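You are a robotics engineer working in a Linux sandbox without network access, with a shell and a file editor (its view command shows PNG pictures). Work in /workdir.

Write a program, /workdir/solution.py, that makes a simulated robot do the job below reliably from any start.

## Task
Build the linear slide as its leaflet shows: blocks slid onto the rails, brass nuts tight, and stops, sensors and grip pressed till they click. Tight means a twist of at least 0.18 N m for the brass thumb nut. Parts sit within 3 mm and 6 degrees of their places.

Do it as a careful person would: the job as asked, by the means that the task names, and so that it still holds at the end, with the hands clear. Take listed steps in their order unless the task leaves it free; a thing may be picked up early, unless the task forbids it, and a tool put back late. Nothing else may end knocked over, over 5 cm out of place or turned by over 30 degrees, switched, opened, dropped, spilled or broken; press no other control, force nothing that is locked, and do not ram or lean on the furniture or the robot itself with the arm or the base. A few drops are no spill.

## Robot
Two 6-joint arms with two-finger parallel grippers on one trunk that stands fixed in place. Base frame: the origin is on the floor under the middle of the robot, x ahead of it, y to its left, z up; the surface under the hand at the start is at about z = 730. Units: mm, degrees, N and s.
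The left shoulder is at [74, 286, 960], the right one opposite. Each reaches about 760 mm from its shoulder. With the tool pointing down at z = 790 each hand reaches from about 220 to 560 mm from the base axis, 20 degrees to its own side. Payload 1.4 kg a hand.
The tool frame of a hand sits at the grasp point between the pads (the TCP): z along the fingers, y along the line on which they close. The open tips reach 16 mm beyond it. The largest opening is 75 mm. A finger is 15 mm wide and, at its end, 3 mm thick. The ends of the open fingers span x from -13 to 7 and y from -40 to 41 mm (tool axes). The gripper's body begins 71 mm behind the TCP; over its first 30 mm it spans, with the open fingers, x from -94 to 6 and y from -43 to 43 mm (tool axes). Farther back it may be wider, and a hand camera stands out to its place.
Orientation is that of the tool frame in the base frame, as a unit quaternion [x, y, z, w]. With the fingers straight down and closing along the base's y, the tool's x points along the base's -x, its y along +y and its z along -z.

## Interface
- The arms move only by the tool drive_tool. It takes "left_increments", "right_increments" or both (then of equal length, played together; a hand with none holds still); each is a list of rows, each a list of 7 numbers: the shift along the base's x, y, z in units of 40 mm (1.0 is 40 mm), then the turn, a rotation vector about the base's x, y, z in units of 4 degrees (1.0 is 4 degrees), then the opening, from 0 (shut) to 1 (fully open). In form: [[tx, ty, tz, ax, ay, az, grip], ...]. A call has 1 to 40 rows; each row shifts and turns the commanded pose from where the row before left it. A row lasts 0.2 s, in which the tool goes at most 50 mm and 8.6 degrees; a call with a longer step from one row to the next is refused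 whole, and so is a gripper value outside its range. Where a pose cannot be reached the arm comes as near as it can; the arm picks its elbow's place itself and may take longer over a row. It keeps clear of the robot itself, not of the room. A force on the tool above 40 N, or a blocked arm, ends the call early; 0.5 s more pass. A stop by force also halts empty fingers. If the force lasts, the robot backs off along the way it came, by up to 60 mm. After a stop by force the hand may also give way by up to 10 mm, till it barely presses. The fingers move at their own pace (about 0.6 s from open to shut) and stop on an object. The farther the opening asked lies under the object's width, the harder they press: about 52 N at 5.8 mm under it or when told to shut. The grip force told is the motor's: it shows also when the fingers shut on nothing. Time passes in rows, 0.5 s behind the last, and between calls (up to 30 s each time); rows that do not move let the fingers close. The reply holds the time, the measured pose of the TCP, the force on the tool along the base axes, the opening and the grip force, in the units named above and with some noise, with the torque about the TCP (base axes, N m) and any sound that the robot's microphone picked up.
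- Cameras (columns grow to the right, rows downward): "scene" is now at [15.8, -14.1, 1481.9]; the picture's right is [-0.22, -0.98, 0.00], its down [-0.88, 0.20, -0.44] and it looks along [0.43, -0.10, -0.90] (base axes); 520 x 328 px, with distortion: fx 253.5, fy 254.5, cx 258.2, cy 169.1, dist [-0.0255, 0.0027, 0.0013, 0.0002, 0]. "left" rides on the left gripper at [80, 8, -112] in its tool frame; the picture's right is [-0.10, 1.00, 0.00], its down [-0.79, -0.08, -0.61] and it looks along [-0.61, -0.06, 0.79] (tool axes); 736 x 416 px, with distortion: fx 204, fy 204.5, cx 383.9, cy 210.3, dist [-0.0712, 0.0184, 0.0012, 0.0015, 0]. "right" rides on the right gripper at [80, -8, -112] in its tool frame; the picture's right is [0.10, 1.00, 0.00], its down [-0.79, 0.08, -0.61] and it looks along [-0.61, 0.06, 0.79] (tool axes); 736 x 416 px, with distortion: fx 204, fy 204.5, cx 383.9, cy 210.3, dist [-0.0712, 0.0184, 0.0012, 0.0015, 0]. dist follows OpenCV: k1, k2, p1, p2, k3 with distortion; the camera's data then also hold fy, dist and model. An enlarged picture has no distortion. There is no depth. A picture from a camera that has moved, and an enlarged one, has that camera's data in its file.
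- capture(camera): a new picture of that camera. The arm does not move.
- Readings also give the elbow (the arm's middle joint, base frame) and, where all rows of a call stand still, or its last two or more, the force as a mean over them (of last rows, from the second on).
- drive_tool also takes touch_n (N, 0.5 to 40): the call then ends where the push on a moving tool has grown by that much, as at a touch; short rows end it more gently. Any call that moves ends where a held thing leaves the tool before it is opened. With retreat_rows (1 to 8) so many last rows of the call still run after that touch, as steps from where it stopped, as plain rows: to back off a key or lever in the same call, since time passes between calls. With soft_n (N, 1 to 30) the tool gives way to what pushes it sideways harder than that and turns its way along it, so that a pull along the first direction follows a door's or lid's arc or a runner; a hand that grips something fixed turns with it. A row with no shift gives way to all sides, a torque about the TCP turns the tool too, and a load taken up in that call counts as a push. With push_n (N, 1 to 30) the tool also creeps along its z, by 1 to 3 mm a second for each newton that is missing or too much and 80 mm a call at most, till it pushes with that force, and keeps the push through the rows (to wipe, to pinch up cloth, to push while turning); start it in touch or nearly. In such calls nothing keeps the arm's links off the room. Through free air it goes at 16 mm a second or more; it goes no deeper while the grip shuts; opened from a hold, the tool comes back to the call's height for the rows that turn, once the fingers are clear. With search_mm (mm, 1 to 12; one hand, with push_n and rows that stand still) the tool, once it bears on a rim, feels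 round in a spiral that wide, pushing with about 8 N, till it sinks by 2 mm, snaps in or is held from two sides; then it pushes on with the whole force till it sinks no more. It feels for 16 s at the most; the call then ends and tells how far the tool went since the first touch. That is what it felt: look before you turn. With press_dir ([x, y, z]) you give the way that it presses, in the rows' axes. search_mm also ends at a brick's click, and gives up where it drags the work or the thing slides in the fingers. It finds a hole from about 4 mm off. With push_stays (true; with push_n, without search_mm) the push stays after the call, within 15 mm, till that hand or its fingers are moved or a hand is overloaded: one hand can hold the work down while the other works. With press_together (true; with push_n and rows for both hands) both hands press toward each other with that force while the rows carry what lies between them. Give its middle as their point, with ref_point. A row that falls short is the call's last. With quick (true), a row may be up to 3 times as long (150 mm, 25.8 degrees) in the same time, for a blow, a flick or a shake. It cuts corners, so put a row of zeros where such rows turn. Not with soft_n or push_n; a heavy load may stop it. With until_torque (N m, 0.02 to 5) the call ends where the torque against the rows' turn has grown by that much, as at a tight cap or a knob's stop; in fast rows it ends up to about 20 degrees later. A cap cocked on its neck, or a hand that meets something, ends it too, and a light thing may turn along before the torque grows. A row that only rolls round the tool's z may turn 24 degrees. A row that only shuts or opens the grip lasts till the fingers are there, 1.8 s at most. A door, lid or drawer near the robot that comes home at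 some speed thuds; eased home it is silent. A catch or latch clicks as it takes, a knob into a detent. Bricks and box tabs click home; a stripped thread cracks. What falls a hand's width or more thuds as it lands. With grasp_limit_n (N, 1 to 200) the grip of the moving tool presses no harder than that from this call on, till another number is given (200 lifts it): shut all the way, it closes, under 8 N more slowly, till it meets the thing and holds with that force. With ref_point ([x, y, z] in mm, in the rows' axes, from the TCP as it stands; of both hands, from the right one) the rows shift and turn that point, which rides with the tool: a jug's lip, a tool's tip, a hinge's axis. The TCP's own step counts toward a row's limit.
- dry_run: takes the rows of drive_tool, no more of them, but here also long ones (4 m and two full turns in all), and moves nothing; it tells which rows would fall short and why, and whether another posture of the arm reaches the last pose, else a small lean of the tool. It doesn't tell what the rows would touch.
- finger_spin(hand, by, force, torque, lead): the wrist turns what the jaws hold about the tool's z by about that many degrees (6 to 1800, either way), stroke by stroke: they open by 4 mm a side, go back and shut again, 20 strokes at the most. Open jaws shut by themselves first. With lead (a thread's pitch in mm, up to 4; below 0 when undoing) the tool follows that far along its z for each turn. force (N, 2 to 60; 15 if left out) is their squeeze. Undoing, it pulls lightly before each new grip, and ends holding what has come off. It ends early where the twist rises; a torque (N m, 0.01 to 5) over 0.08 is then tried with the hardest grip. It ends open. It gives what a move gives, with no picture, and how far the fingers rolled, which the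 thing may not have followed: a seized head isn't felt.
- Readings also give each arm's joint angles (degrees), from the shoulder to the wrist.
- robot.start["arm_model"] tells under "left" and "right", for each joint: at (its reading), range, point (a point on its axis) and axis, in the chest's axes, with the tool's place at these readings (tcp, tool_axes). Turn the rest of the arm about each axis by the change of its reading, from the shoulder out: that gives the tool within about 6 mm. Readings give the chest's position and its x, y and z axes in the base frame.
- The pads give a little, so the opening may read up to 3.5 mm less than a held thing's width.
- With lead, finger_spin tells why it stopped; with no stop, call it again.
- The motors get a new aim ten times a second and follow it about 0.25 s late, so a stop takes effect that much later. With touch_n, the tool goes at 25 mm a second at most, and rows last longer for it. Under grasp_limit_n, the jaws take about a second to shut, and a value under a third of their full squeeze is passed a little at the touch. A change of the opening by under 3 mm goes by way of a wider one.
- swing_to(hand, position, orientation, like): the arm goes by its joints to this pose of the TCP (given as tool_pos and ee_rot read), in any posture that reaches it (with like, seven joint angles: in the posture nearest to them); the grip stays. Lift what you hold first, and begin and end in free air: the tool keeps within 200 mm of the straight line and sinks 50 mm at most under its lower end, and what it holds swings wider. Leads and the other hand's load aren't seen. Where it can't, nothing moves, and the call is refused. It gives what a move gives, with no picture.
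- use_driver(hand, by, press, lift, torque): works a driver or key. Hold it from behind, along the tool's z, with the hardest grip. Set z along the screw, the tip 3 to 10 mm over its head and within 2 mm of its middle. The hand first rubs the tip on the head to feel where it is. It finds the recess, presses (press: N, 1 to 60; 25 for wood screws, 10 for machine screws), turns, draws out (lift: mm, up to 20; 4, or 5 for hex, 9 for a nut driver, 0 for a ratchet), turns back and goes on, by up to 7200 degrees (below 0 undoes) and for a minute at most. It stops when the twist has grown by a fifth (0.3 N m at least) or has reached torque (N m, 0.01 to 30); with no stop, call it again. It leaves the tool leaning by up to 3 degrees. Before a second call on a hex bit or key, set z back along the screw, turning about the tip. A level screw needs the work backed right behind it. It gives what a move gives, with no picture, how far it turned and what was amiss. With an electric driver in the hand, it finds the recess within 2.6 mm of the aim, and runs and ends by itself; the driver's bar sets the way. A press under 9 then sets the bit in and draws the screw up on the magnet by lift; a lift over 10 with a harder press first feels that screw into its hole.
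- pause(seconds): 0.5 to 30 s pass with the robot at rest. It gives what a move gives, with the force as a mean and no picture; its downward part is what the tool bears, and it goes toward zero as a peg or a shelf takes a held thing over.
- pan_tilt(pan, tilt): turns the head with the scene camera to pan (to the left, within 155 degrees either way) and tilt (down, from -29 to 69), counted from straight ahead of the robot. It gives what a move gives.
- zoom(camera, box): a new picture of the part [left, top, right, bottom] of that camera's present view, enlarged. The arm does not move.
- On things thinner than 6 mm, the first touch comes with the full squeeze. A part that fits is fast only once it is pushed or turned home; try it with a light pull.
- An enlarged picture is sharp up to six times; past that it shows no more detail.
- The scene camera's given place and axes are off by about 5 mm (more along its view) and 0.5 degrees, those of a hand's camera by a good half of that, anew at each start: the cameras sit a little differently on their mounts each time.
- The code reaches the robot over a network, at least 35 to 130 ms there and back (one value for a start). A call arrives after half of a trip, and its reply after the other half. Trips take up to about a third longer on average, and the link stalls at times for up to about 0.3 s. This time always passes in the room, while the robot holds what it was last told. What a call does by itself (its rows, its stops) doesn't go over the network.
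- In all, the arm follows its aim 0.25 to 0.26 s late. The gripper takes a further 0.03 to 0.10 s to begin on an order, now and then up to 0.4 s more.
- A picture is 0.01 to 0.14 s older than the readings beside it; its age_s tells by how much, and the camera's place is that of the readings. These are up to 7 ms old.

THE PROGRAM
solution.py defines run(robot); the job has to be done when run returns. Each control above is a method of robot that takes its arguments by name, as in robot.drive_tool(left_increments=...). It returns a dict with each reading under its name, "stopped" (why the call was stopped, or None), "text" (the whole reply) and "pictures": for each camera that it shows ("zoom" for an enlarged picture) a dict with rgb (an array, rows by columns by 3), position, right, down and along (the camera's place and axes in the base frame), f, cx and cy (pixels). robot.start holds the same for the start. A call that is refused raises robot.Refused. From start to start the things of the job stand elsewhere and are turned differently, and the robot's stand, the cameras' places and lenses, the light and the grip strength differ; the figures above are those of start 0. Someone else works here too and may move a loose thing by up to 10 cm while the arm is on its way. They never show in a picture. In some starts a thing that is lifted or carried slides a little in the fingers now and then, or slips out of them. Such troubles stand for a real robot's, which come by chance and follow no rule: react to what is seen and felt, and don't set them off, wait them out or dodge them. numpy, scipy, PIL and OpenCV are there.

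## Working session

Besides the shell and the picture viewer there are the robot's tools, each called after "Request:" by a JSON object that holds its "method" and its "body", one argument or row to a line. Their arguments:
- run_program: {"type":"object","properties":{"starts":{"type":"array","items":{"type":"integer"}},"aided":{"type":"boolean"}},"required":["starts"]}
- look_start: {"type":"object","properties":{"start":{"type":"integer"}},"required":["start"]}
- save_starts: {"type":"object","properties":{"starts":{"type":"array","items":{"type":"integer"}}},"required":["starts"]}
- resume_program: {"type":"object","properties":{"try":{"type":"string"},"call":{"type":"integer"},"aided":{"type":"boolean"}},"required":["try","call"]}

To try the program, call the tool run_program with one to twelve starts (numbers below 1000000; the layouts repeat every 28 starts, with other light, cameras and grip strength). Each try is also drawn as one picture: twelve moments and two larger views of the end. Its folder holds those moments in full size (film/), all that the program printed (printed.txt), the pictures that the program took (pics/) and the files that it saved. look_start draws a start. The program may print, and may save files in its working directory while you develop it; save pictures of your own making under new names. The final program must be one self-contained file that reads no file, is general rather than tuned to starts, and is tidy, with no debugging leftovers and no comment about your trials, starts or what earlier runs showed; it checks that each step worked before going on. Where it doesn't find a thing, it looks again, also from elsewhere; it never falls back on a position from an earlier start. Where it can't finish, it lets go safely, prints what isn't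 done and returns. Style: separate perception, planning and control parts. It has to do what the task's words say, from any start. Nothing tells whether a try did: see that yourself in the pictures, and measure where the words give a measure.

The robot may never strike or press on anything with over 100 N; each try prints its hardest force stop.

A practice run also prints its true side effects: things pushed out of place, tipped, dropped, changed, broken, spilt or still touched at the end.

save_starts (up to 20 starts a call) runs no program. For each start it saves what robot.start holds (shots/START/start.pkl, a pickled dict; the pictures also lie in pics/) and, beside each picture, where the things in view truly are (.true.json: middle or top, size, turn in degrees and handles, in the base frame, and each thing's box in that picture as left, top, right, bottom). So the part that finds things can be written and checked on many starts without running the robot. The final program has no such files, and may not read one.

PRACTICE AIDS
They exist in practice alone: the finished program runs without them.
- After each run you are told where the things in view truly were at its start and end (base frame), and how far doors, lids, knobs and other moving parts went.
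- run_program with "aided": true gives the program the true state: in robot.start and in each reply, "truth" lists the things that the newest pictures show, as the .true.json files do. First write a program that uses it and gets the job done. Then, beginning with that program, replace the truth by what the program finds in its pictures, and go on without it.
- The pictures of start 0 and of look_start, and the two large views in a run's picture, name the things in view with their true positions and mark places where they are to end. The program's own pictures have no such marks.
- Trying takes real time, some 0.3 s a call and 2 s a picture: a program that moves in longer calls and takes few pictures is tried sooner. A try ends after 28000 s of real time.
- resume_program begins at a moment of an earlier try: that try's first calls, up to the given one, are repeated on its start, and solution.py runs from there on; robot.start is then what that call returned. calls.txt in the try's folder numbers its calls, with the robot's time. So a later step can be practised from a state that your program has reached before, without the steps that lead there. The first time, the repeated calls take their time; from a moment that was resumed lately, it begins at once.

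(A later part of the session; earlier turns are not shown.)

View /workdir/runs/050_start151/film.png

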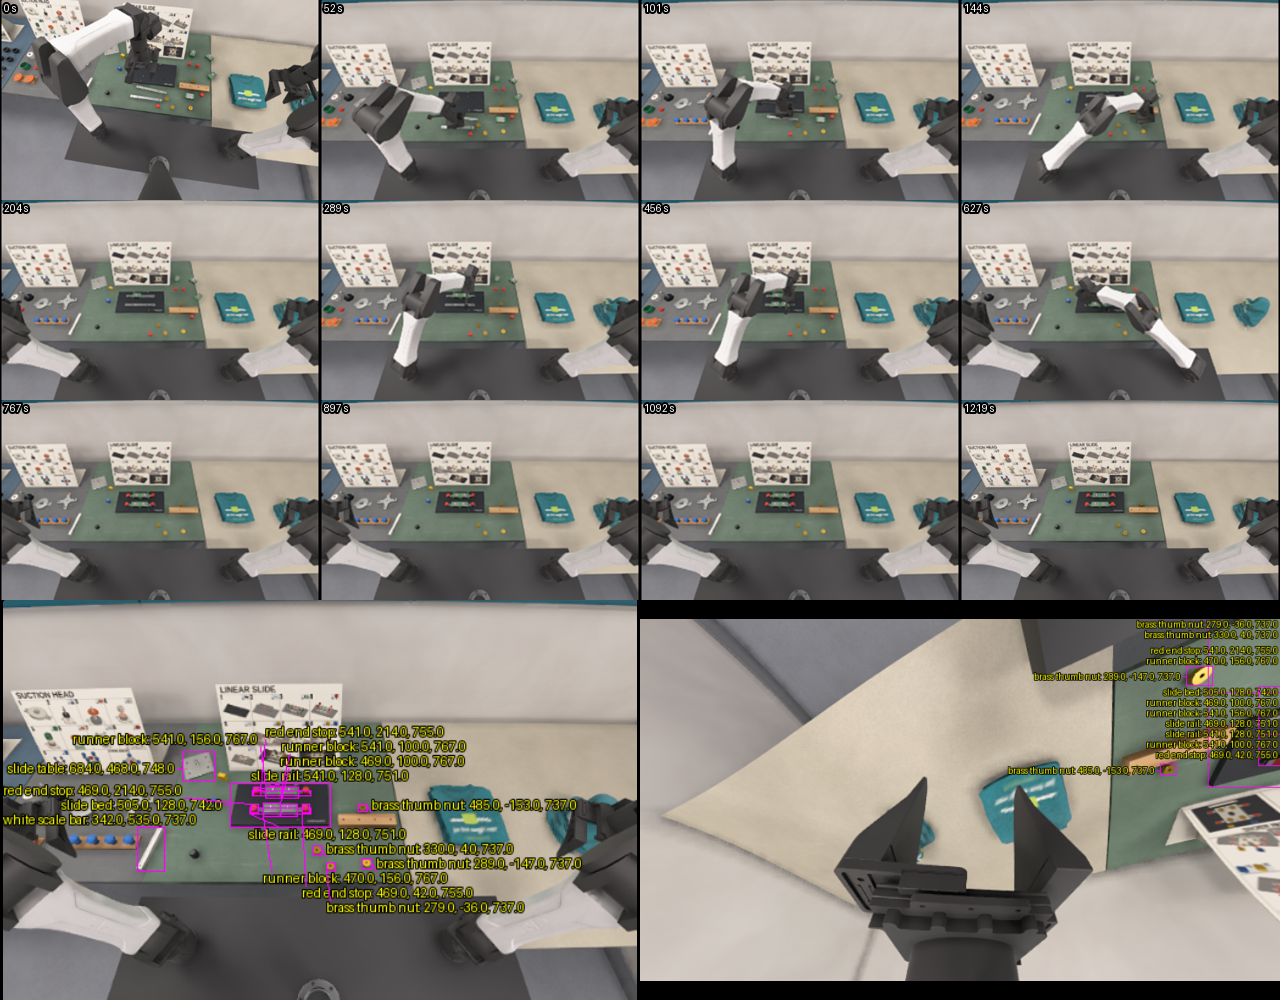

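```bash
cd /workdir && cat src/p7_plan.py
```

```text
# ---------------------------------------------------------------------------------------------------
# Planning
# ---------------------------------------------------------------------------------------------------

LEANS = np.arange(-180, 180, 5) * DEG
HEADINGS = np.arange(-180, 180, 15) * DEG
ROLLS = (0, -0.3, 0.3, -0.6, 0.6, -0.8, 0.8, -1, 1)
REGRASP_COST, RAKE_COST = 5.0, 9.5
# How far fingers that have opened over and under a part are drawn back before they rise.
DRAW_OUT = 22.0


def lack(value, liked, least):
    """0 for a value that is at least as large as liked, rising to 1 at the least one allowed, and endless below."""
    return np.where(value < least, np.inf, np.clip((liked - value) / (liked - least), 0, 1) ** 2)


@functools.lru_cache(None)
def grasps_of(kind):
    """A kind's holds from all their sides, and for each the tool's poses in the part's frame at all leans."""
    sides = [(hold, heading * DEG) for hold in kind.holds
             for heading in (range(0, 180, 15) if hold.axis is None else
                             range(90 * (hold.axis == "x"), 360 if kind.folds else 180, 180))]
    tools = [[pose(hold.centre, tool_rotation(heading, lean, 90 * DEG * (hold.axis == "z"))) @ pose(-PINCH)
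              for lean in LEANS] for hold, heading in sides]
    return [hold for hold, _ in sides], np.array(tools)


def alike(kind, at):
    """The poses in which a part looks as it does in the given one."""
    if kind.folds:
        spins = np.arange(kind.folds) * 2 * math.pi / kind.folds
    elif abs(at[2, 2]) > 0.97:
        spins = HEADINGS
    else:
        spins = math.atan2(at[2, 1], at[2, 0]) + np.array([0, math.pi])
    return np.array([at @ pose(R=rot_z(spin)) for spin in spins])


def stroke_costs(costs, axis):
    """From the costs at all headings, those of clockwise strokes from there over 1, 2, 3 ... steps."""
    worst = np.maximum.accumulate([np.roll(costs, steps, axis) for steps in range(15)])
    return np.array([worst[steps] + 24 / steps - 2 for steps in range(1, 15)])


class Station:
    """A pose at which a part is taken or left, with the cost of each grasp there by arm, side and lean."""

    def __init__(self, planner, kind, at, role, *gone):
        self.role, self.poses = role, alike(kind, at)
        holds, self.grasps = grasps_of(kind)
        things = [*planner.world.things(*gone), Thing(kind, at)]
        things[-1].fitted = True
        costs = np.full((len(planner.arms), len(holds), len(self.poses), len(LEANS)), np.inf)
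        for side, hold in enumerate(holds):
            tools = self.poses[:, None] @ self.grasps[side]
            steep, rolled = -tools[..., 2, 2], np.abs(tools[..., 2, 1])
            usable = (steep > 0.35) & (rolled > 0.7) if role == "edge" else (steep > 0.42) & (rolled < 0.3)
            usable &= role != "site" or not hold.rough
            opening = hold.width + (4 if role == "site" else 8)
            for a, arm in enumerate(planner.arms):
                costs[a, side][usable] = planner.cost(arm, tools[usable], opening, things) + hold.cost / 2
        if role == "site" and kind is NUT:
            costs = stroke_costs(costs, 2).min(0)
        self.choice, self.taking = costs.argmin(2), costs.min(2)
        self.tips = np.arange(-4, 5) if role == "ground" and kind.size < 65 else np.zeros(1, int)
        tipped = np.array([np.roll(self.taking, -tip, -1) + 0.15 * tip ** 2 for tip in self.tips])
        self.tip, self.leaving = self.tips[tipped.argmin(0)], tipped.min(0)

    def left_at(self, index):
        """The pose in which a grasp leaves the part; on the ground it may be tipped a little."""
        a, side, lean = index
        level = (lean + self.tip[index]) % len(LEANS)
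        return self.poses[self.choice[a, side, level]] @ self.grasps[side, level] @ inv(self.grasps[side, lean])


class Leg:
    """One carry of a part: to its site, to a hole of the holder, to the ground, or onto one of its edges."""

    def __init__(self, planner, part, start, end, onward):
        costs = start.taking + end.leaving + onward
        index = np.unravel_index(costs.argmin(), costs.shape)
        self.part, self.arm, self.cost, self.role = part, planner.arms[index[0]], costs[index], end.role
        self.hold, self.grasp = grasps_of(part.kind)[0][index[1]], start.grasps[index[1:]]
        self.start, self.end, self.taking = start.poses[start.choice[index]], end.left_at(index), start.taking[index]


class Push:
    """A push of a part by a shift: the arm, and its pose and opening with the fingertips behind the part."""

    def __init__(self, part, shift, opening, arm, tool):
        self.part, self.shift, self.opening, self.arm, self.tool = part, shift, opening, arm, tool


class Planner:
    def __init__(self, world, arms):
        self.world, self.arms = world, arms
        self.mishaps = []

    def avoid(self, arm):
        """Makes plans shy of the pose in which an arm has just had trouble."""
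        self.mishaps.append((arm, arm.pose))

    def effort(self, arm, tools):
        """How awkward poses are for an arm."""
        offsets, cost = arm.calibration.state[Calibration.OFFSET], 0
        for rise in (40, 0):
            q, spare = arm.kinematics.inverse(arm.calibration.unplaced(raised(tools, rise)))
            room = arm.kinematics.room(q - offsets) / DEG
            cost = np.maximum(cost, 4 * lack(spare, 35, 3) + 4 * lack(room, 20, 4))
        for at in (at for who, at in self.mishaps if who is arm):
            off = np.sum((tools - at)[:, :2, 3] ** 2, 1) / 50 ** 2 + np.sum((tools - at)[:, :3, :3] ** 2, (1, 2)) / 0.25
            cost = cost + 3 * np.exp(-off)
        lever = tools[:, :2, :3] @ (PINCH - (-44, 0, -166))
        return cost + np.sum(lever ** 2, -1) / 90 ** 2 + (q[:, 4] / 1.3) ** 2 + (q[:, 5] / 3) ** 2

    def cost(self, arm, tools, opening, things):
        """How awkward and how cramped poses of a gripper are; endless where they cannot be had."""
        cost, balls = self.effort(arm, tools), gripper_balls(round(opening))
        cost += 2 * lack((apply_all(tools, balls[:, :3])[..., 2] - balls[:, 3]).min(1) - MAT_Z, 4, 1)
        for thing in things:
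            near = np.flatnonzero(np.isfinite(cost))
            near = near[thing.gaps(tools[near], COARSE_BALLS) < opening / 2]
            if len(near):
                firm = thing.fitted or thing.kind in (BED, HOLDER)
                cost[near] += 3 * lack(thing.gaps(tools[near], balls), *((4, 0.3) if firm else (12, 1.5)))
        near = np.flatnonzero(np.isfinite(cost) & (TRUNK.gaps(tools, COARSE_BALLS) < opening / 2 + 40))
        if len(near):
            gaps = [arm.trunk_gaps(raised(tools[near], rise), opening) for rise in (0, 8)]
            cost[near] += 7 * lack(np.minimum(*gaps), 28, 6) + 3 * lack(TRUNK.gaps(tools[near], SIGHT_BALLS), 20, 3)
        return cost

    def opening(self, arm, tool, width, part):
        """The opening that leaves most room both to a part of this width and to what is around it."""
        def room(gap):
            balls = gripper_balls(round(width + 2 * gap))
            narrow, wide = (arm.trunk_gaps(tool[None], width + 2 * each)[0] for each in (4, gap))
            return gap / 50 + min(gap, max(wide - 16, 9 - 2 * (narrow - wide)),
                                  *(thing.gaps(tool[None], balls)[0] for thing in things))

        low = apply(tool, TIP)[2] - 1
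        things = [thing for thing in self.world.things(part) if thing.top > low and thing.kind is not BED]
        return min(width + 2 * max((2, 3, 4, 6, 9), key=room), FULL_OPENING)

    def free_spots(self, kind):
        """Places on the mat with room around them, spread out, and those that both arms reach well first."""
        world, spots = self.world, []
        grid = np.array([(x, y, MAT_Z + 8) for x in range(260, 600, 20) for y in range(-400, 401, 20)], float)
        room = np.min([thing.distance(grid) for thing in world.things()] + [[world.on_mat(p) + 15 for p in grid]], 0)
        room -= 70 if kind is TABLE else min(kind.size / 2, 25)
        far = np.hypot(grid[:, 0] - 300, grid[:, 1] * 0.7) / 8 - np.minimum(room, 50)
        for i in np.argsort(far):
            if room[i] > 15 and all(norm(grid[i] - spot) > 110 for spot in spots):
                spots.append(grid[i])
        return spots[:5]

    def stopovers(self, kind):
        """Stations at which a part can be left in order to take it anew."""
        world, stations = self.world, []
        rests = kind.rests[:3]
        if kind is STOP:
            rests = rests[1:]
            for x in HOLDER_HOLES if world.holder is not None else ():
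                at = world.holder.pose @ pose((x, 0, HOLDER_TOP - PIN_LENGTH))
                if all(part.distance(apply(at, kind.middle)) > 20 for part in world.loose()):
                    stations.append(Station(self, kind, at, "holder"))
        if kind is not STOP and all(tilt_of(part.pose) < 0.5 for part in world.loose(kind)):
            rests = rests[:1]
        for spot, rest in itertools.product(self.free_spots(kind), rests):
            for yaw in kind.yaws(rest, 30):
                at = flat_pose(spot[0], spot[1], MAT_Z, yaw) @ rest
                if all(thing.gaps(at[None], kind.balls)[0] > 10 for thing in world.things()):
                    stations.append(Station(self, kind, at, "ground"))
        return stations

    def rightings(self, rail):
        """Stations from which a rail that has rolled over falls a quarter turn back, with the costs of getting away.

        The rail is set across the bed's rim, so that the finger under it has room to open.
        """
        bed, others, roll = self.world.bed, self.world.things(rail), 66 * DEG
        edge = raised(RAIL.resting(rot_x(round(tilt_of(rail.pose) / (90 * DEG)) * 90 * DEG - roll)), 1)
        rim = [(x, y) for x in np.linspace(-143, 143, 13) for y in np.linspace(-63, 63, 7)
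               if abs(x) > 140 or abs(y) > 60]
        places = np.array([bed.pose @ flat_pose(*spot, BED_TOP, yaw) for spot in rim for yaw in HEADINGS])
        for thing in others:
            places = places[thing.gaps(raised(places @ edge, 6), RAIL.balls) > 6]
        grasps = [pose((a * 40, 0, 12), tool_rotation(heading, 5 * DEG, -roll * math.cos(heading))) @ pose(-PINCH)
                  for heading in (0, math.pi) for a in SIGNS]
        costs = [self.cost(arm, places @ grasp, 22, others) for arm in self.arms for grasp in grasps]
        return {Station(self, RAIL, place @ edge, "edge", rail):
                Station(self, RAIL, shifted(place @ edge, place[:3, 1] * DRAW_OUT), "edge", rail).leaving / 4
                for place in places[np.unique(np.argsort(costs)[:, :3])]}

    def next_leg(self, parts, site=None):
        """The first carry of the cheapest way to bring one of the parts to a pose, or else aside; or None."""
        kind = parts[0].kind
        starts = [(part, Station(self, kind, part.pose, "start", part)) for part in parts]
        if site is None:
            ends = dict.fromkeys(self.stopovers(kind), 0.0)
        else:
            ends = {Station(self, kind, site, "site", parts[0] if len(parts) == 1 else None): 0.0}
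        for part in parts:
            if kind is RAIL and tilt_of(part.pose) > 50 * DEG:
                ends.update(self.rightings(part))

        def cheapest():
            legs = (Leg(self, part, start, end, onward) for part, start in starts for end, onward in ends.items())
            return min((leg for leg in legs if np.isfinite(leg.cost)), key=lambda leg: leg.cost, default=None)

        direct = cheapest()
        if site is None or (direct is not None and direct.cost < REGRASP_COST + 2):
            return direct
        stopovers = self.stopovers(kind)
        for _ in range(3):
            onward = np.min([end.leaving + cost for end, cost in ends.items()], 0)
            ends.update({station: (station.taking + onward).min() + REGRASP_COST for station in stopovers})
        return cheapest()

    def resting_place(self, arm):
        """A pose on the free mat in which an arm can leave what it holds, or else the one that it was taken from."""
        part, others = arm.held, self.world.things(arm.held)
        poses = np.array([flat_pose(spot[0], spot[1], 0, heading) @ pose(R=part.pose[:3, :3])
                          for spot in self.free_spots(part.kind) for heading in HEADINGS] + [arm.taken_from])
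        poses[:, 2, 3] += MAT_Z - apply_all(poses, part.shape.corners)[..., 2].min(1)
        cost = self.cost(arm, poses @ inv(arm.in_hand), arm.width + 8, others)
        cost += lack(np.min([thing.gaps(poses, part.kind.balls) for thing in others], 0), 20, 2)
        return poses[cost.argmin() if np.isfinite(cost.min()) else -1]

    def best_pose(self, tools, opening, things, extra=0.0, limit=np.inf):
        """The cheapest arm and pose, or None. An extra cost may be given for each arm and pose."""
        costs = np.array([self.cost(arm, tools, opening, things) for arm in self.arms]) + extra
        a, i = np.unravel_index(costs.argmin(), costs.shape)
        return (self.arms[a], tools[i]) if costs[a, i] < limit else None

    def pusher(self, part, shift, opening, depths):
        """The best push with the fingertips at one of the depths below the part's top, or None."""
        way, body = unit(shift), Thing(part.kind, part.pose)
        body.fitted = not part.tottery
        along, others = math.atan2(way[1], way[0]), self.world.things(part)
        yielding = set(self.in_the_way(part, shift)) & set(self.world.loose())
        staying = [thing for thing in others if thing not in yielding]
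        spots = [(back, depth) for back in (6, 9, 13, 18, 24) for depth in depths]
        ways = [(0, (0,), 6), (0, ROLLS, np.inf)]
        if part.kind in (RAIL, BAR):
            ways += [(math.copysign(share * part.kind.size, part.pose[0, 0]), ROLLS, np.inf) for share in (0.25, 0.42)]
        for aside, rolls, limit in ways:
            rear = np.r_[part.middle[:2], part.shoulder] + part.pose[:3, 0] * aside
            while body.distance(rear - 2 * UP) < 0:
                rear = rear - way / 2
            tips = np.array([pose(rear - way * back - UP * depth) for back, depth in spots])
            turns = np.array(list(itertools.product(HEADINGS, LEANS[29:49:2], rolls)))
            grasps = np.array([pose(R=tool_rotation(along + heading, lean, roll)) for heading, lean, roll in turns])
            tools = (tips[:, None] @ grasps @ pose(-TIP)).reshape(-1, 4, 4)
            askew = (np.abs(np.sin(turns[:, 0])) + np.abs(turns[:, 2])) * opening / 8 + 4 * np.abs(turns[:, 2])
            extra = (np.dot(spots, (1, -3))[:, None] / 8 + askew + np.abs(np.sin(2 * turns[:, 0])) / 2).ravel()
            ends = np.array([self.cost(arm, shifted(tools, shift), opening, staying) for arm in self.arms])
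            steep = 3 * lack(-tools[:, 2, 2], 0.72, 0.6)
            best = self.best_pose(tools, opening, [*others, body], ends + extra + steep, limit)
            if best:
                return Push(part, shift, opening, *best)
        return None

    def in_the_way(self, part, shift):
        """The things that a part meets when it is pushed by a shift."""
        poses = np.array([shifted(raised(part.pose, 2), shift * share) for share in np.linspace(0, 1, 12)])
        gaps = {thing: thing.gaps(poses, part.kind.balls) for thing in self.world.things(part)}
        return [thing for thing, gap in gaps.items() if gap.min() < np.clip(gap[0], -4, 4) - 2]

    def rake(self, part):
        """A push that brings a part that is hard to take, or to make out, to a better place, or None."""
        world, kind, options = self.world, part.kind, []
        headings, lengths = (HEADINGS[::6], (35, 55, 100, 150)) if kind.size > 100 else (HEADINGS[::2], (30, 55))
        for heading, length in itertools.product(headings, lengths):
            shift = rot_z(yaw_of(part.pose) + heading)[:, 0] * length
            met = self.in_the_way(part, shift)
            roomy = world.on_mat(part.middle + shift) > 0 and shift[0] > min(230 - part.middle[0], -3)
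            if roomy and all(thing in world.loose() for thing in met):
                taking = Station(self, kind, shifted(part.pose, shift + 2 * UP), "start", part, *met).taking.min()
                options.append((taking + length / 60 + sum(8 if thing.kind is STOP else 4 for thing in met), shift))
        limit = np.inf if world.doubts(part) > 1 else Station(self, kind, part.pose, "start", part).taking.min() - 2
        shifts = (shift for cost, shift in sorted(options, key=lambda option: option[0]) if cost < limit)
        return next(filter(None, (self.pusher(part, shift, 9, (4, 7, 10)) for shift in shifts)), None)

    def way_out(self, part):
        """The shift along the ground after which a part can be lifted without taking a neighbour with it."""
        def room(shift):
            way = [shift / 2, *(shift + UP * height for height in range(0, 44, 4))]
            poses = np.array([shifted(part.pose, by) for by in way])
            gaps = [thing.gaps(poses, part.kind.balls).min() for thing in self.world.things(part)]
            return min(4, *gaps) - norm(shift) / 8

        return max([np.zeros(3), *circle(14, 0, count=8)], key=room)

    def toucher(self, point, without, opening=0, headings=HEADINGS, leans=LEANS[30:48]):
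        """An arm and a pose that bring the fingertips to a point."""
        tools = np.array([pose(point, tool_rotation(heading, lean)) @ pose(-TIP)
                          for heading in headings for lean in leans])
        return self.best_pose(tools, opening, self.world.things(without))

    def wrench(self, table):
        """An arm and a pose in which each of the open fingers stands between the two nuts of one rail."""
        headings = yaw_of(self.world.bed.pose) + np.array([0, math.pi])
        return self.toucher(apply(table.pose, (0, 0, TABLE_TOP + 6)), None, FULL_OPENING, headings, LEANS[38:44])

    def stroke(self, nut, arm=None):
        """An arm, a pose and an angle for turning a nut clockwise; from where it stands if an arm is given."""
        hold, options = NUT.holds[0], []
        centre, things = apply(nut.pose, hold.centre), self.world.things(nut)
        sinking = nut.pose[2, 3] - self.world.ground(centre) if arm is None else 0
        tools = [pose(centre, tool_rotation(0, lean)) @ pose(-PINCH) for lean in LEANS[37:48]]
        for turner, tool in itertools.product(self.arms, tools) if arm is None else [(arm, arm.pose)]:
            around = np.array([turned(tool, UP * spin, centre) for spin in HEADINGS + math.pi])
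            costs = self.cost(turner, raised(around, -sinking), hold.width + 8, things)
            costs = stroke_costs(costs, 0) if arm is None else stroke_costs(np.r_[0, costs[1:]], 0)[:, :1]
            steps, first = np.unravel_index(costs.argmin(), costs.shape)
            options.append((costs.min(), turner, around[first], (steps + 1) * 15 * DEG))
        cost, *best = min(options, key=lambda option: option[0])
        return best if np.isfinite(cost) else None

    def route(self, arm, goal, opening):
        """A joint path that goes up, over everything and down to a goal."""
        world, calibration = self.world, arm.calibration
        opening = max(opening, arm.width)
        balls = gripper_balls(round(opening))
        tottery = world.loose(STOP) if arm.held is not None else []
        if arm.held is not None:
            load = arm.held.kind.balls
            balls = np.vstack([balls, np.c_[apply(arm.in_hand, load[:, :3]), load[:, 3]]])

        def lifted(T, height):
            lowest = (apply(T, balls[:, :3])[:, 2] - balls[:, 3]).min()
            return arm.skirting(raised(T, max(MAT_Z + height - lowest, 0)))

        best = (np.inf, None)
        for height, bow in itertools.product((30, 45, 60, 80, 100, 130, 180), (0, 70, -60, 140)):
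            cost = height / 40 + abs(bow) / 40
            if cost >= best[0]:
                continue
            first, last = (calibration.joints(lifted(T, height)) for T in (arm.pose, goal))
            shares = np.linspace(0, 1, int(np.abs((last - first) / (1, 1, 1, 2, 2, 3)).max() / (2 * DEG)) + 3)
            tools = [calibration.pose(first + share * (last - first)) for share in shares]
            inward = [unit((arm.kinematics.base - T[:3, 3]) * (1, 1, 0)) * bow for T in tools]
            tools = np.array([lifted(shifted(T, by * math.sin(share * math.pi)), height)
                              for T, by, share in zip(tools, inward, shares)])
            gaps = [thing.gaps(tools, balls).min() - 22 * (thing in tottery)
                    for thing in (TRUNK, *world.things(arm.held))]
            gaps.append(arm.trunk_gaps(tools, opening).min() + 4)
            gaps.append(3 * arm.kinematics.room(calibration.rough_joints(tools)).min() / DEG + 9)
            cost += np.sum(np.clip(18 - np.array(gaps), 0, None) ** 2) / 30
            if cost < best[0]:
                best = (cost, tools)
        tools = best[1]
        note("route", "%.1f" % best[0], "z %.0f" % tools[:, 2, 3].max(), level=int(best[0] < 6))  # dev
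        return arm.line(tools[0]) + [calibration.joints(T) for T in tools[1:]] + arm.line(goal, tools[-1])
```

```bash
cd /workdir && ./L 050_start151 0 12 | cut -c1-260 | head -50; ./L 050_start151 400 740 | cut -c1-220 | grep -v RESYNC | head -120
```

```text
3 6 fingers left 0.97 328.00 [1.3 -1.0 -1.8]
4 6 fingers right 1.00 324.00 [0.9 -0.8 -2.4]
12 32 RESYNC True [-0.07 0.34 -0.0 0.0 0.1 0.0]
400 561 offer [-4.08 -2.54 -7.2] [-0.0 0.3 -0.0] across 2.34
401 562 offer [-3.74 -2.72 -7.2] [-0.1 0.2 -0.1] across 2.15
402 563 offer [-0.23 -0. -5.72] [0.4 -0.5 -0.0] across 1.80
403 564 offer [-0.99 -0.22 -5.9] [0.3 -0.3 -0.0] across 1.20
404 565 offer [-2.36 -1.89 -6.6] [0.0 -0.0 -0.0] across 0.75
405 565 see bed 4 0.97 438 [-0.02 0.0 0.4] [0.1 0.0 -0.0] chi 1
405 565 held stop 0.92 86 [-0.13 0.0 0.2] [-0.1 0.3 0.1]
405 565 offer [-2.37 -2. -6.28] [0.1 -0.3 -0.0] across 0.96
408 569 see bed 4 0.96 410 [-0.32 -0.4 -1.0] [-0.0 0.0 0.0] chi 5
408 569 held stop 0.91 85 [0.34 0.0 -0.5] [0.2 -0. -0.1]
408 569 landed [1.48 1.24 22.] [-0.8 -0.7 0.]
408 569 rub [1.52 0.31 0.2] (0, 0)
409 570 rub [1.34 0.2 0.22] (0, 0)
410 571 rub [1.39 0.13 0.1] (-1.6, 0)
411 572 rub [1.14 0.56 0.0] (0, 1.3)
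412 574 rub [1.13 0.86 0.0] (0, -1.3)
413 575 rub [1.45 0.18 0.0] (1.6, 0)
414 576 sunk [1.36 0.92 22.0] 0
415 576 see bed 4 0.96 411 [0.05 -0.1 -0.3] [-0. -0. 0.0] chi 1
415 576 held stop 0.92 85 [0.19 0.0 -0.3] [0.0 0.0 -0.0]
415 576 in [0.95 0.86 22.5] [-0.7 0.6 -0.0]
418 579 see bed 4 0.96 468 [0.09 0.1 0.4] [0.0 0.0 0.0] chi 1
418 579 held stop 0.96 90 [-0.36 -0.0 0.4] [-0.1 -0.2 0.0]
420 580 see bed 4 0.97 457 [-0.07 -0.3 -0.1] [-0.0 -0.0 0.0] chi 1
420 580 held stop 0.95 88 [-0.17 -0.0 0.2] [-0.0 0.0 0.0]
420 580 offer [-1.29 -2.27 -9.9] [-0.2 -0.0 -0.0] across 1.46
421 582 offer [0.49 -1.18 -2.5] [0.0 -0.6 -0.0] across 1.39
422 583 offer [-3.04 -3.37 -3.4] [-0.4 0.1 -0.0] across 3.37
423 584 offer [-1.89 -2.04 -2.2] [-0.1 -0.0 0.0] across 2.02
424 585 offer [-1.64 -1.02 -1.9] [0.1 -0.0 0.0] across 1.25
425 586 offer [0.89 0.42 -0.8] [0.4 -0.6 0.0] across 1.28
426 587 offer [0.37 0.22 -1.5] [0.3 -0.5 0.0] across 1.00
427 589 offer [-0.8 -0.39 -1.39] [0.1 -0.2 0.0] across 0.41
428 590 offer [-0.98 -0.57 -2.0] [0.1 -0.2 0.0] across 0.43
429 590 see bed 4 0.97 428 [0.02 0.8 1.2] [0.1 -0.0 0.0] chi 3
429 590 held stop 0.90 85 [0.37 0.1 -0.4] [0.0 0.1 -0.0]
429 590 offer [-0.27 0.53 -1.3] [0.4 -0.3 0.1] across 0.81
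430 591 offer [-0.25 0.5 -1.42] [0.4 -0.3 0.1] across 0.81
431 592 offer [-0.47 0.36 -1.6] [0.4 -0.2 0.1] across 0.71
434 597 sunk [-1.16 -0.72 1.6] 0
435 597 see bed 4 0.99 373 [-0.17 -0.5 -1.3] [-0.1 0.0 -0.0] chi 3
435 597 held stop 0.95 65 [-0.01 -0.0 -0.1] [0.1 -0. -0.0]
435 597 in [-0.93 -0.27 2.8] [-0.3 0.5 0.0]
436 599 HEARD snap
436 599 force 10 [-4.8, -3.7, 11.1] [-0.14 4.94 2.4 4.9 0.2 0.1] [543.3 41.1 766.8]
437 600 pressed 10 True [544.54 41.93 768.7]
440 604 see bed 4 0.98 362 [-0.07 0.4 0.2] [0.0 -0.0 0.0] chi 0
440 604 measure stop 0.96 83 [-0.16 0.0 0.3] [-0.1 0.1 0.]
440 604 seated stop [-0.2 0.09 0.34] 0.15
440 604 SITE stop [-86. -36. 6.]
440 604 LEG stop(602,-177,759|0,0|0.94) right site cost 3.7 hold [0. 0. 32.5] y head 15 60 lean 45 45 [473.55 213.95 736.]
443 607 see stop 1 0.95 150 [-1.51 -1.0 -1.1] [-0.0 0.1 -0.0] chi 1
445 610 settle [-0.98 0.39 -2.2] 2
446 610 see stop 1 0.98 149 [0.05 0.4 0.6] [0.0 -0.0 0.0] chi 1
449 614 settle [-0.33 0.03 -0.8] 3
450 614 see stop 1 0.91 149 [0.02 -0.2 -0.1] [-0.0 -0. -0.] chi 0
450 614 settle [-0.32 -0.25 -1.0] 0
451 616 closed 22.10 24
455 624 see bed 5 0.88 356 [-0.52 0.9 0.3] [0.0 0.0 -0.0] chi 2
455 624 held stop 0.92 70 [-0.41 0.0 -0.0] [0.1 0.3 -0.1]
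457 626 see bed 5 0.89 315 [-0.54 0.5 -0.1] [-0.0 0.0 0.0] chi 1
457 626 held stop 0.92 90 [0.16 0.0 -0.2] [0.1 0.0 -0.1]
457 626 offer [2.31 -2.01 -5.8] [0.1 -0.2 -0.3] across 3.51
458 627 offer [-0.27 -1.99 -7.1] [0.1 0.3 -0.1] across 1.16
459 628 offer [-3.22 -2.11 -8.2] [0.1 1.0 0.4] across 1.66
460 629 offer [-2.24 -1.9 -7.84] [0.2 0.8 0.3] across 0.73
461 630 offer [-2.12 -2.11 -8.] [0.2 0.8 0.2] across 0.63
462 632 offer [-2.05 -2.07 -7.9] [0.2 0.7 0.2] across 0.57
463 632 see bed 5 0.90 315 [-0.31 0.7 0.6] [0.0 -0.0 0.0] chi 2
463 632 held stop 0.93 89 [-0.05 -0.0 0.1] [0.0 -0.0 -0.0]
463 632 offer [-2.54 -1.4 -7.21] [0.3 0.8 0.3] across 1.18
464 633 offer [-1.89 -1.4 -6.95] [0.3 0.7 0.2] across 0.59
467 638 sunk [0.15 -0.71 0.6] 0
468 638 see bed 5 0.83 194 [-0.35 -0.3 -0.2] [-0.1 -0.0 -0.0] chi 1
468 638 held stop 0.92 44 [0.16 -0.0 -0.4] [0.0 -0.5 -0.0]
468 638 in [0.39 -0.56 1.2] [-0.5 -0.4 -0.1]
469 641 HEARD snap
470 642 force 10 [-1.2, -0.8, 1.2] [-0.02 6.14 2.5 8.6 -0.6 0.1] [473.7 214.5 770.4]
471 643 pressed 10 True [473.55 214.61 770.4]
474 646 see bed 5 0.84 203 [-0.39 0.3 -0.0] [-0.0 0.0 -0.0] chi 1
474 646 measure stop 1.00 74 [-0.08 0.0 0.1] [0.0 -0.0 -0.]
474 646 seated stop [0.02 0.05 0.1] 0.11
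474 646 SITE stop [86. -36. 6.]
474 646 LEG stop(607,-121,759|0,0|0.94) right site cost 1.1 hold [0. 0. 32.5] y head 15 60 lean 25 25 [474.02 41.96 736.]
477 650 see stop 1 0.91 143 [-0.76 0.7 0.3] [-0.0 0. 0.0] chi 0
479 653 settle [0.65 1.39 -1.0] 2
480 653 see stop 1 0.95 142 [-0.01 0.3 0.1] [-0.0 0.0 0.0] chi 0
481 655 settle [0.38 0.42 -0.4] 1
482 655 see stop 1 0.97 144 [-0.06 -1.4 -0.4] [-0.0 0.0 -0.0] chi 1
483 656 settle [0.13 -0.59 -1.1] 1
484 658 closed 22.00 24
488 663 see bed 6 0.90 453 [-0.42 0.4 -1.2] [0.0 0.1 0.0] chi 3
488 663 held stop 0.94 91 [-0.04 -0.0 -0.9] [0.0 0.0 -0.0]
490 665 see bed 6 0.91 410 [-0.05 0.9 1.1] [0.0 -0.0 0.0] chi 5
490 665 held stop 0.95 88 [0.01 0.0 -0.0] [0.1 0.1 -0.0]
490 665 offer [-0.36 0.39 -5.4] [0.4 -0.2 0.3] across 2.14
491 666 offer [-2.81 -3.11 -6.7] [-0.2 0.2 0.0] across 1.71
492 667 offer [-2.84 -2.6 -6.65] [-0.1 0.2 0.0] across 1.34
493 668 offer [-2.33 -1.95 -6.4] [-0.0 0.1 0.0] across 0.58
494 670 offer [-0.27 -0.51 -5.8] [0.2 -0.3 0.0] across 1.75
495 671 offer [-1.98 -0.61 -6.1] [0.2 0.0 0.1] across 0.87
496 672 offer [-2.23 -1.52 -6.3] [0.0 0.1 0.1] across 0.34
497 672 see bed 6 0.90 406 [-0.05 0.2 0.3] [0.0 0.0 -0.] chi 1
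497 672 held stop 0.91 87 [0.12 0.0 -0.1] [0.1 0.0 -0.0]
497 672 offer [-2.23 -1.05 -6.1] [0.2 0.2 0.1] across 0.57
500 675 see bed 6 0.89 399 [-0.01 -0.6 -0.8] [-0.0 0.1 -0.0] chi 4
500 675 held stop 0.95 86 [-0.23 -0.0 0.3] [-0.1 0.0 0.0]
500 675 landed [1.14 0.55 22.] [-0.6 -0.3 0.]
500 675 rub [0.78 -0.73 0.2] (0, 0)
501 677 rub [0.67 -0.4 0.23] (0, 0)
502 678 rub [0.84 -0.34 0.1] (-1.6, 0)
503 679 rub [0.61 -0.74 -0.0] (0, 1.3)
504 680 rub [0.73 -0.2 -0.02] (0, -1.3)
505 681 rub [0.58 -0.68 0.0] (1.6, 0)
506 683 sunk [1.08 0.92 22.1] 0
507 683 see bed 6 0.90 400 [0.03 0.4 -0.1] [0.0 0. 0.0] chi 1
507 683 held stop 0.94 86 [-0.07 -0.0 0.1] [-0.0 0.0 0.0]
507 683 in [1.07 0.6 22.19] [-0.5 0.3 0.]
510 686 see bed 6 0.92 448 [0.04 0.1 -0.] [0.0 0.0 -0.0] chi 0
510 686 held stop 0.92 89 [0.11 0.0 -0.1] [-0.0 -0.3 0.0]
```

```bash
cd /workdir && cat src/p9_job.py
```

```text
# ---------------------------------------------------------------------------------------------------
# The job
# ---------------------------------------------------------------------------------------------------

CLICKING = (STOP, GRIP, BLUE, YELLOW)


class Site:
    """The place of a part in the bed's frame, and how far the part is lowered onto what holds it there."""

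    def __init__(self, kind, x, y, z, depth):
        self.kind, self.place, self.depth = kind, np.array([x, y, z]), depth
        self.empty()

    def empty(self):
        self.part, self.filled, self.clicked, self.tight = None, False, False, False

    def pose(self, world):
        """The place as it is now: those on the carriage move with what they sit on."""
        at = world.bed.pose @ pose(self.place)
        under = world.fitted({TABLE: BLOCK, NUT: BLOCK, GRIP: TABLE}.get(self.kind, BED))
        if self.kind is NUT:
            under = [min(under, key=lambda block: apart(block.pose, at))]
        if under:
            at[:2, 3] = np.mean([part.middle[:2] for part in under], 0)
        return at

    def in_line(self, world, block, reach):
        """Whether a block stands, within a reach of the bed's middle, so that it can be pushed to this site."""
        at = inv(world.bed.pose) @ block.pose
        yaw, outward = wrap(yaw_of(at), math.pi), math.copysign(1, self.place[0])
        x, aside = at[0, 3] * outward, abs(at[1, 3] - outward * 28 * yaw - self.place[1])
        return -10 < x < reach and aside < (4.5 if x < NOSE_X else 2.2) and max(abs(yaw), tilt_of(at)) < 6 * DEG


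class Step:
    def __init__(self, name, *sites):
        self.name, self.sites, self.kind, self.done = name, sites, sites[0].kind, False

    def give_up(self, part):
        for site in self.sites:
            if site.part is part:
                site.empty()
                self.done = False


def leaflet():
    """The steps of the leaflet in their order."""
    table, stop = BED_TOP + RIDE + BLOCK_HEIGHT, BED_TOP + RAIL_HEIGHT - PIN_LENGTH
    return [Step("rails", *(Site(RAIL, 0, b * RAIL_Y, BED_TOP, 11) for b in SIGNS)),
            Step("blocks", *(Site(BLOCK, a * BLOCK_X, b * RAIL_Y, BED_TOP + RIDE, 0) for a, b in CORNERS)),
            Step("stops", *(Site(STOP, a * STOP_X, b * RAIL_Y, stop, PIN_LENGTH) for a, b in CORNERS)),
            Step("table", Site(TABLE, 0, 0, table, 20)),
            Step("nuts", *(Site(NUT, a * BLOCK_X, b * RAIL_Y, table + 13.6, 6.4) for a, b in CORNERS)),
            Step("grip", Site(GRIP, 0, 0, table + 23.5, 12.5)),
            Step("sensors", Site(BLUE, -50, 73, BED_TOP, 8), Site(YELLOW, 50, 73, BED_TOP, 8)),
            Step("scale bar", Site(BAR, 0, -73, BED_TOP, 11))]


class Job:
    def __init__(self, robot):
        self.robot, self.world, self.ears = robot, World(), Ears()
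        self.eyes = Eyes(robot, self.world, self.ears)
        self.hands = Hands(robot, self.world, self.eyes, self.ears)
        self.steps = leaflet()
        self.sites = [site for step in self.steps for site in step.sites]

    def take_stock(self):
        """Finds the bed and the parts, and lets each hand take its bearings."""
        world, eyes, hands = self.world, self.eyes, self.hands
        for arm in hands.arms:
            hands.park(arm)
        unsure = [arm for arm in hands.arms if not eyes.find_fingers(arm)]
        for pan, tilt in ((0, 58), (0, 48), (20, 58), (-20, 58)):
            if world.bed is None:
                eyes.survey(pan, tilt)
        required(world.bed, "find the bed")
        for arm in hands.arms:
            for x, y, z, lean in ((280, 230, 900, -15), (330, 150, 920, 0), (380, 200, 880, 15)):
                hands.travel(arm, pose((x, y * arm.side, z), tool_rotation(0, lean * DEG)))
                if arm in unsure and eyes.find_fingers(arm):
                    unsure.remove(arm)
                if eyes.orient(arm):
                    break
            else:
                raise Trouble(f"the {arm.hand} hand's camera does not find the work")
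            eyes.search(arm, eyes.look(arm))
        return True

    def look_around(self):
        for arm in self.hands.arms:
            self.hands.park(arm)
        self.eyes.survey()

    def look_for(self, kind):
        """Looks for missing parts of a kind on the mat and beside it: from the head, and then from both hands."""
        world, hands = self.world, self.hands
        world.sought.add(kind)
        self.look_around()
        outlooks = ((280, 230, -15), (280, 40, -15), (420, 330, 20), (400, 60, 10), (260, 480, -10))
        for (x, y, lean), arm in itertools.product(outlooks, hands.arms):
            if world.missing(kind):
                hands.travel(arm, pose((x, y * arm.side, 890), tool_rotation(0, lean * DEG)), FULL_OPENING)
                self.eyes.search(arm, self.eyes.look(arm))
        if not world.loose(kind):
            world.misses.clear()

    def look_again(self, part):
        """Forgets a part that is not where it should be, and looks for it."""
        arm = self.hands.working
        self.world.parts.remove(part)
        self.eyes.search(arm, self.eyes.look(arm, np.r_[part.middle[:2], MAT_Z + 10], 260))
        if self.world.missing(part.kind):
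            self.look_for(part.kind)

    def examine(self, parts):
        """Takes a close look at those of the parts that were only poorly made out."""
        for part in parts:
            if part.score < 0.85 and TRUNK.distance(part.middle + 80 * UP) > 60:
                if not self.eyes.spot(self.hands.hover(part.middle + 60 * UP), part):
                    raise Lost(part, "is not where it was seen")

    def bring(self, site):
        """Carries a part to its site, or on a leg of its way there."""
        world, hands, eyes = self.world, self.hands, self.eyes
        if not world.loose(site.kind):
            self.look_for(site.kind)
        parts = required(world.loose(site.kind), f"find a {site.kind.name}")
        parts = [part for part in parts if world.bed.covers(part.middle)] or parts
        goal = site.pose(world)
        if site.kind is BLOCK:
            site.part = next((part for part in parts if site.in_line(world, part, NOSE_X)), None)
            if site.part is not None:
                return
            goal = world.bed.pose @ pose((math.copysign(ENTRY_X, site.place[0]), site.place[1], BED_TOP))
        leg = hands.planner.next_leg(parts, goal)
        rakeable = [part for part in parts if leg is None or not part.tottery]
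        if (leg is None or leg.taking > RAKE_COST) and self.free_up(rakeable):
            return
        if leg is None:
            self.examine(parts)
            if self.make_room(goal[:3, 3]):
                return
            self.look_for(site.kind)
            raise Trouble(f"found no way to bring the {site.kind.name} to its place")
        if world.doubts(leg.part) > 1 and leg.part in rakeable and self.free_up([leg.part]):
            return
        arm, part, turn = leg.arm, leg.part, inv(goal) @ leg.end
        note("LEG", brief(part), arm.hand, leg.role, "cost %.1f" % leg.cost, "hold", leg.hold.centre, leg.hold.axis, "head %.0f %.0f lean %.0f %.0f" % (*[heading_of(T @ leg.grasp) / DEG for T in (leg.start, leg.end)], *[-math.asin((T @ leg.grasp)[2, 0]) / DEG for T in (leg.start, leg.end)]), leg.end[:3, 3])  # dev
        hands.pick(leg)
        if leg.role != "site":
            hands.stop_over(leg)
            return
        if site.kind is BLOCK:
            hands.set_down(arm, leg.end, fine=True)
        else:
            bearings = eyes.see_runners if site.kind in (TABLE, NUT) else eyes.see_slide
            hands.insert(arm, lambda: site.pose(world) @ turn, site.depth, bearings)
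            if site.kind in CLICKING:
                hands.click(arm)
            hands.let_go(arm)
            part.pose, site.clicked = site.pose(world), site.kind in CLICKING and self.ears.clicked
        site.part = part

    def make_room(self, place, *but):
        """Puts aside the loose part that is closest to a place; tells whether there was one that it could move."""
        near = [part for part in self.world.loose() if part not in but and part.distance(place) < 50]
        self.examine(near)
        for part in sorted(near, key=lambda part: part.distance(place)):
            leg = self.hands.planner.next_leg([part])
            note("LEG aside", brief(part), leg and (leg.arm.hand, leg.role, leg.cost, leg.end[:3, 3]))  # dev
            if leg is not None:
                self.hands.pick(leg)
                self.hands.stop_over(leg)
                return True
        return self.free_up(near)

    def free_up(self, parts):
        """Rakes one of the parts, all of which are hard to take where they lie; tells whether it could."""
        world, hands = self.world, self.hands
        for part in sorted(parts, key=lambda part: -part.middle[0]):
            push = hands.planner.rake(part)
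            note("RAKE", brief(part), push and push.shift)  # dev
            if push is not None:
                before, world.stale = part.pose, bool(hands.planner.in_the_way(part, push.shift))
                hands.push(push, lambda arm: self.eyes.spot(arm, part) or world.doubts(part) > 1)
                return required(apart(part.pose, before) > 6, f"rake the {part.kind.name} free")
        return False

    def slide_on(self, site):
        """Pushes a block along its rail, from the rail's end, to its place."""
        world, eyes, block = self.world, self.eyes, site.part

        def see(arm):
            view = eyes.look(arm, block.middle, 150)
            eyes.see_runners(arm, view)
            ride = np.interp(abs(world.along(block)), (NOSE_X - 35, NOSE_X + 3), (RIDE, 0))
            block.pose = raised(block.pose, MAT_Z + BED_TOP + ride - block.pose[2, 3])
            seen = eyes.measure(arm, view, block, slack((6, 2, 0.2), (0.5, 1, 4), world.bed.pose))
            block.pose = block.pose if seen is None else seen
            note(" block", (inv(world.bed.pose) @ block.pose)[:3, 3], wrap(yaw_of(inv(world.bed.pose) @ block.pose), math.pi) / DEG)  # dev
            return seen is not None and site.in_line(world, block, ENTRY_X + 15)

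        for _ in range(5):
            x = world.along(block)
            entering = abs(x) > ENTRY_X - 28
            goal = math.copysign(ENTRY_X - 44, x) if entering else site.place[0]
            if abs(goal - x) > 0.6:
                shift = world.bed.pose[:3, 0] * (goal - x)
                push = self.hands.planner.pusher(block, shift, 0, [11 if entering else 5.5])
                if push is None:
                    required(self.make_room(block.middle - 50 * unit(shift), block), "push the block")
                    continue
                self.hands.push(push, see, fine=not entering)
            if abs(site.place[0] - world.along(block)) < 15:
                block.pose = world.bed.pose @ pose((world.along(block), *site.place[1:]))
                return
            if abs(world.along(block)) > NOSE_X:
                break
        raise Lost(block, "does not run onto its rail")

    def check_seat(self, site):
        """Looks whether a part is down in its place, and presses it home if it is not or has not clicked."""
        part = site.part
        # A catch that was not heard passes only after two presses, and only if it lies quite flush.
        limits = (-math.inf, -math.inf, 0.6) if site.kind in CLICKING else (1.5, 2.0, 2.6)
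        for limit in limits:
            height = self.eyes.height_of(self.hands.working, part)
            if height is None and site.clicked:
                return
            if height is None:
                raise Lost(part, "is not in its place")
            if height < (2.5 if site.clicked else limit):
                return
            if limit < limits[-1]:
                site.clicked |= self.hands.press_home(part, height)
        raise Lost(part, "does not go home")

    def fasten(self, site):
        """Does what a part needs once it has been brought to its site, and checks that it sits there."""
        part = site.part
        if part.kind is BLOCK:
            self.slide_on(site)
        elif part.kind is NUT:
            part.fitted = True
            self.hands.run_down(part)
        else:
            self.check_seat(site)
        site.filled = part.fitted = True

    def fit(self, site):
        if site.part is None:
            dump("state", self)  # dev
            note("SITE", site.kind.name, site.place)  # dev
            self.bring(site)
        if site.part is not None:
            self.fasten(site)

    def line_up(self):
        """Pushes on those blocks that stand short of their places, or were pushed back by their neighbours."""
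        sites = [site for site in self.sites if site.kind is BLOCK]
        self.hands.inspect_blocks()
        for attempt in range(8):
            site = max(sites, key=lambda site: abs(self.world.along(site.part)))
            if abs(self.world.along(site.part)) < BLOCK_X + 0.8 + attempt / 15:
                break
            self.slide_on(site)

    def tighten(self, sites):
        """Tightens the nuts with the carriage square. If it is clamped askew, they are slackened for another go."""
        hands = self.hands
        for goes_left in (2, 1, 0):
            if not any(site.tight for site in sites):
                hands.square_carriage()
            for site in sites:
                if not site.tight:
                    hands.tighten(site.part)
                    site.tight = True
            if not goes_left or abs(skew_of(self.eyes.nuts_off(hands.working))) < 1.8 * DEG:
                break
            for site in sites:
                site.tight = False
                hands.slacken(site.part)
        hands.centre_carriage(1.6)

    def secure(self):
        """Presses the parts that have clicked home again, if one of them was heard to pop loose."""
        sites = [site for site in self.sites if site.clicked]
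        for site in reversed(sites):
            if self.ears.clicks < len(sites):
                self.hands.press_home(site.part, 0)
                if self.eyes.height_of(self.hands.working, site.part) is None:
                    raise Lost(site.part, "has come off")
        self.ears.clicks = len(sites)

    def advance(self, step):
        """Does the next thing that a step of the leaflet needs; tells whether the step is done."""
        sites = sorted(step.sites, key=lambda site: -apply(self.world.bed.pose, site.place) @ (1, 0.01, 0))
        empty = [site for site in sites if not site.filled]
        if empty:
            if step.kind is TABLE and empty[0].part is None:
                self.line_up()
            self.fit(empty[0])
            return False
        dump("state", self)  # dev
        if step.kind is BLOCK:
            self.line_up()
        elif step.kind is NUT:
            self.tighten(sites)
        elif step.kind in (GRIP, BAR):
            self.hands.centre_carriage(2.5)
        self.secure()
        step.done = True
        return True

    def persist(self, action, patience):
        """Repeats an action until it tells that it is done, and picks up again after so many troubles."""
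        lost, troubles, upset = [], 0, False
        self.hands.planner.mishaps.clear()
        for _ in range(4 * patience):
            try:
                if upset:
                    self.hands.stand_clear()
                    upset = False
                while lost:
                    self.look_again(lost.pop())
                if self.world.stale:
                    self.look_around()
                if action():
                    return
            except Trouble as trouble:
                note("TROUBLE", trouble)  # dev
                troubles, upset = troubles + 1, True
                self.world.stale |= isinstance(trouble, Stopped)
                if troubles > patience:
                    raise
                if troubles > 1 or not isinstance(trouble, Lost):
                    self.hands.planner.avoid(self.hands.working)
                if isinstance(trouble, Lost) and trouble.part not in lost:
                    lost.append(trouble.part)
                    for step in self.steps:
                        step.give_up(trouble.part)
        raise Trouble("made no headway")

    def build(self):
        if self.world.bed is None:  # dev
            pass  # dev
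        else: self.take_stock = lambda: self.__dict__.pop("take_stock")  # dev
        self.persist(self.take_stock, 3)
        # The second round makes up for parts that have come off again.
        for step in self.steps * 2:
            if not step.done:
                self.persist(functools.partial(self.advance, step), 12 + 2 * len(step.sites))

    def withdraw(self):
        self.hands.stand_clear()
        for arm in self.hands.arms:
            self.hands.park(arm)

    def run(self):
        """Builds the slide. Whatever ends the work, the hands put down what they hold and withdraw."""
        for action in (self.build, self.withdraw):
            try:
                action()
            except Exception as trouble:
                print("Stopped:", trouble)
                note(__import__("traceback").format_exc())  # dev
        undone = [step.name for step in self.steps if not step.done]
        print("Not done: " + ", ".join(undone) if undone else "The slide is built.")


def run(robot):
    Job(robot).run()
```

```bash
cd /workdir && ./L 050_start151 520 640 | cut -c1-220 | grep -v RESYNC | head -70; grep -n -i -E "survey|table" runs/050_start151/log.txt | cut -c1-400 | head -30; ls runs/050_start151/v | grep -E "survey|state" | tr '\n' ' '
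```

```text
521 698 sunk [-0.83 -1.1 1.4] 0
522 698 see bed 6 0.91 337 [-0.28 -0.0 -0.5] [-0. 0.0 -0.0] chi 1
522 698 held stop 0.85 69 [0.28 0.1 -0.3] [-0.0 0.1 0.0]
522 698 in [-0.84 -1.4 2.04] [-1.1 1.0 -0.0]
523 700 HEARD snap
523 700 force 10 [-2.0, -0.8, 11.3] [-0.09 4.92 1.7 3.6 -0.5 0.0] [472.7 40.6 767.6]
524 701 pressed 10 True [473.54 41.79 770.0]
527 704 see bed 6 0.90 388 [-0.42 0.3 -0.2] [0.0 0.1 0.0] chi 1
527 704 measure stop 1.00 79 [-0.26 -0.0 0.2] [0.1 -0.1 0.]
527 704 seated stop [-0.07 0.2 0.25] 0.17
532 715 see bed 7 0.96 731 [0.13 0.4 -0.1] [-0.0 0.0 0.0] chi 0
532 715 measure block 0.94 127 [0.04 -0.0 0.] [0. -0. -0.0]
532 715 measure block 0.93 168 [-0.1 -0.13 -0.] [0.0 -0. -0.0]
532 715 measure block 0.99 117 [0. -0.02 0.] [0.0 -0.0 -0.0]
532 715 measure block 0.98 188 [-0.02 -0.1 -0.] [0.0 -0. -0.0]
533 715 see bed 7 0.96 735 [0.02 0.0 0.0] [-0. 0.0 0.] chi 0
533 715 measure block 0.95 167 [0.05 -0.0 0.] [0.0 -0.0 -0.0]
533 715 measure block 0.92 218 [-0.02 0.0 -0.] [0.0 -0.0 -0.0]
533 715 measure block 0.97 152 [0.08 -0.0 0.] [0.0 -0.0 -0.0]
533 715 measure block 0.97 241 [0.01 0.0 -0.] [0.0 0.0 -0.0]
533 715 blocks [np.float64(-28.0), np.float64(28.1), np.float64(28.1), np.float64(-28.0)]
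533 715 SITE table [0. 0. 38.]
545 736 search left []
550 745 search right []
555 757 search left []
560 773 search right []
565 785 search left []
570 794 search right []
575 807 search left []
580 819 search right []
585 829 search left []
590 834 search right []
590 834 TROUBLE could not find a table
595 846 see bed 7 0.96 732 [0.34 0.3 -0.0] [-0.0 0. 0.0] chi 0
595 846 measure block 0.94 128 [-0.04 -0.0 0.] [0. -0.0 -0.]
595 846 measure block 0.93 167 [-0.03 -0.0 -0.] [0.0 -0.0 -0.0]
595 846 measure block 0.97 119 [-0.04 -0.0 -0.] [0.0 -0.0 -0.0]
595 846 measure block 0.98 187 [-0.02 0. -0.] [0.0 -0. -0.0]
596 846 see bed 7 0.96 740 [0.02 0. 0.1] [-0.0 0.0 -0.] chi 0
596 846 measure block 0.97 166 [0.06 -0.0 0.] [0.0 -0.0 -0.0]
596 846 measure block 0.92 217 [0. 0.03 -0.] [0.0 -0.0 -0.0]
596 846 measure block 0.95 155 [0.06 -0.0 0.] [0.0 -0.0 -0.0]
596 846 measure block 0.97 242 [0.02 -0.0 -0.] [0.0 0. -0.0]
596 846 blocks [np.float64(-27.9), np.float64(28.1), np.float64(28.1), np.float64(-28.0)]
596 846 SITE table [0. 0. 38.]
608 866 search left []
613 875 search right []
618 887 search left []
623 903 search right []
628 916 search left []
633 926 search right []
638 937 search left []
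1413:0|533 715 SITE table [ 0.  0. 38.]
1523:0|590 834 TROUBLE could not find a table
1545:0|596 846 SITE table [ 0.  0. 38.]
1655:0|653 968 TROUBLE could not find a table
1677:0|659 976 SITE table [ 0.  0. 38.]
1787:0|716 1089 TROUBLE could not find a table
1809:0|722 1098 SITE table [ 0.  0. 38.]
1933:dev.Trouble: could not find a table
0010_survey.pkl 0542_survey.pkl 0605_survey.pkl 0668_survey.pkl 0731_survey.pkl state0020.pkl state0036.pkl state0061.pkl state0089.pkl state0146.pkl state0203.pkl state0262.pkl state0318.pkl state0322.pkl state0371.pkl state0440.pkl state0474.pkl state0527.pkl state0533.pkl state0596.pkl state0659.pkl state0722.pkl survey0010.png survey0542.png survey0605.png survey0668.png survey0731.png 
```

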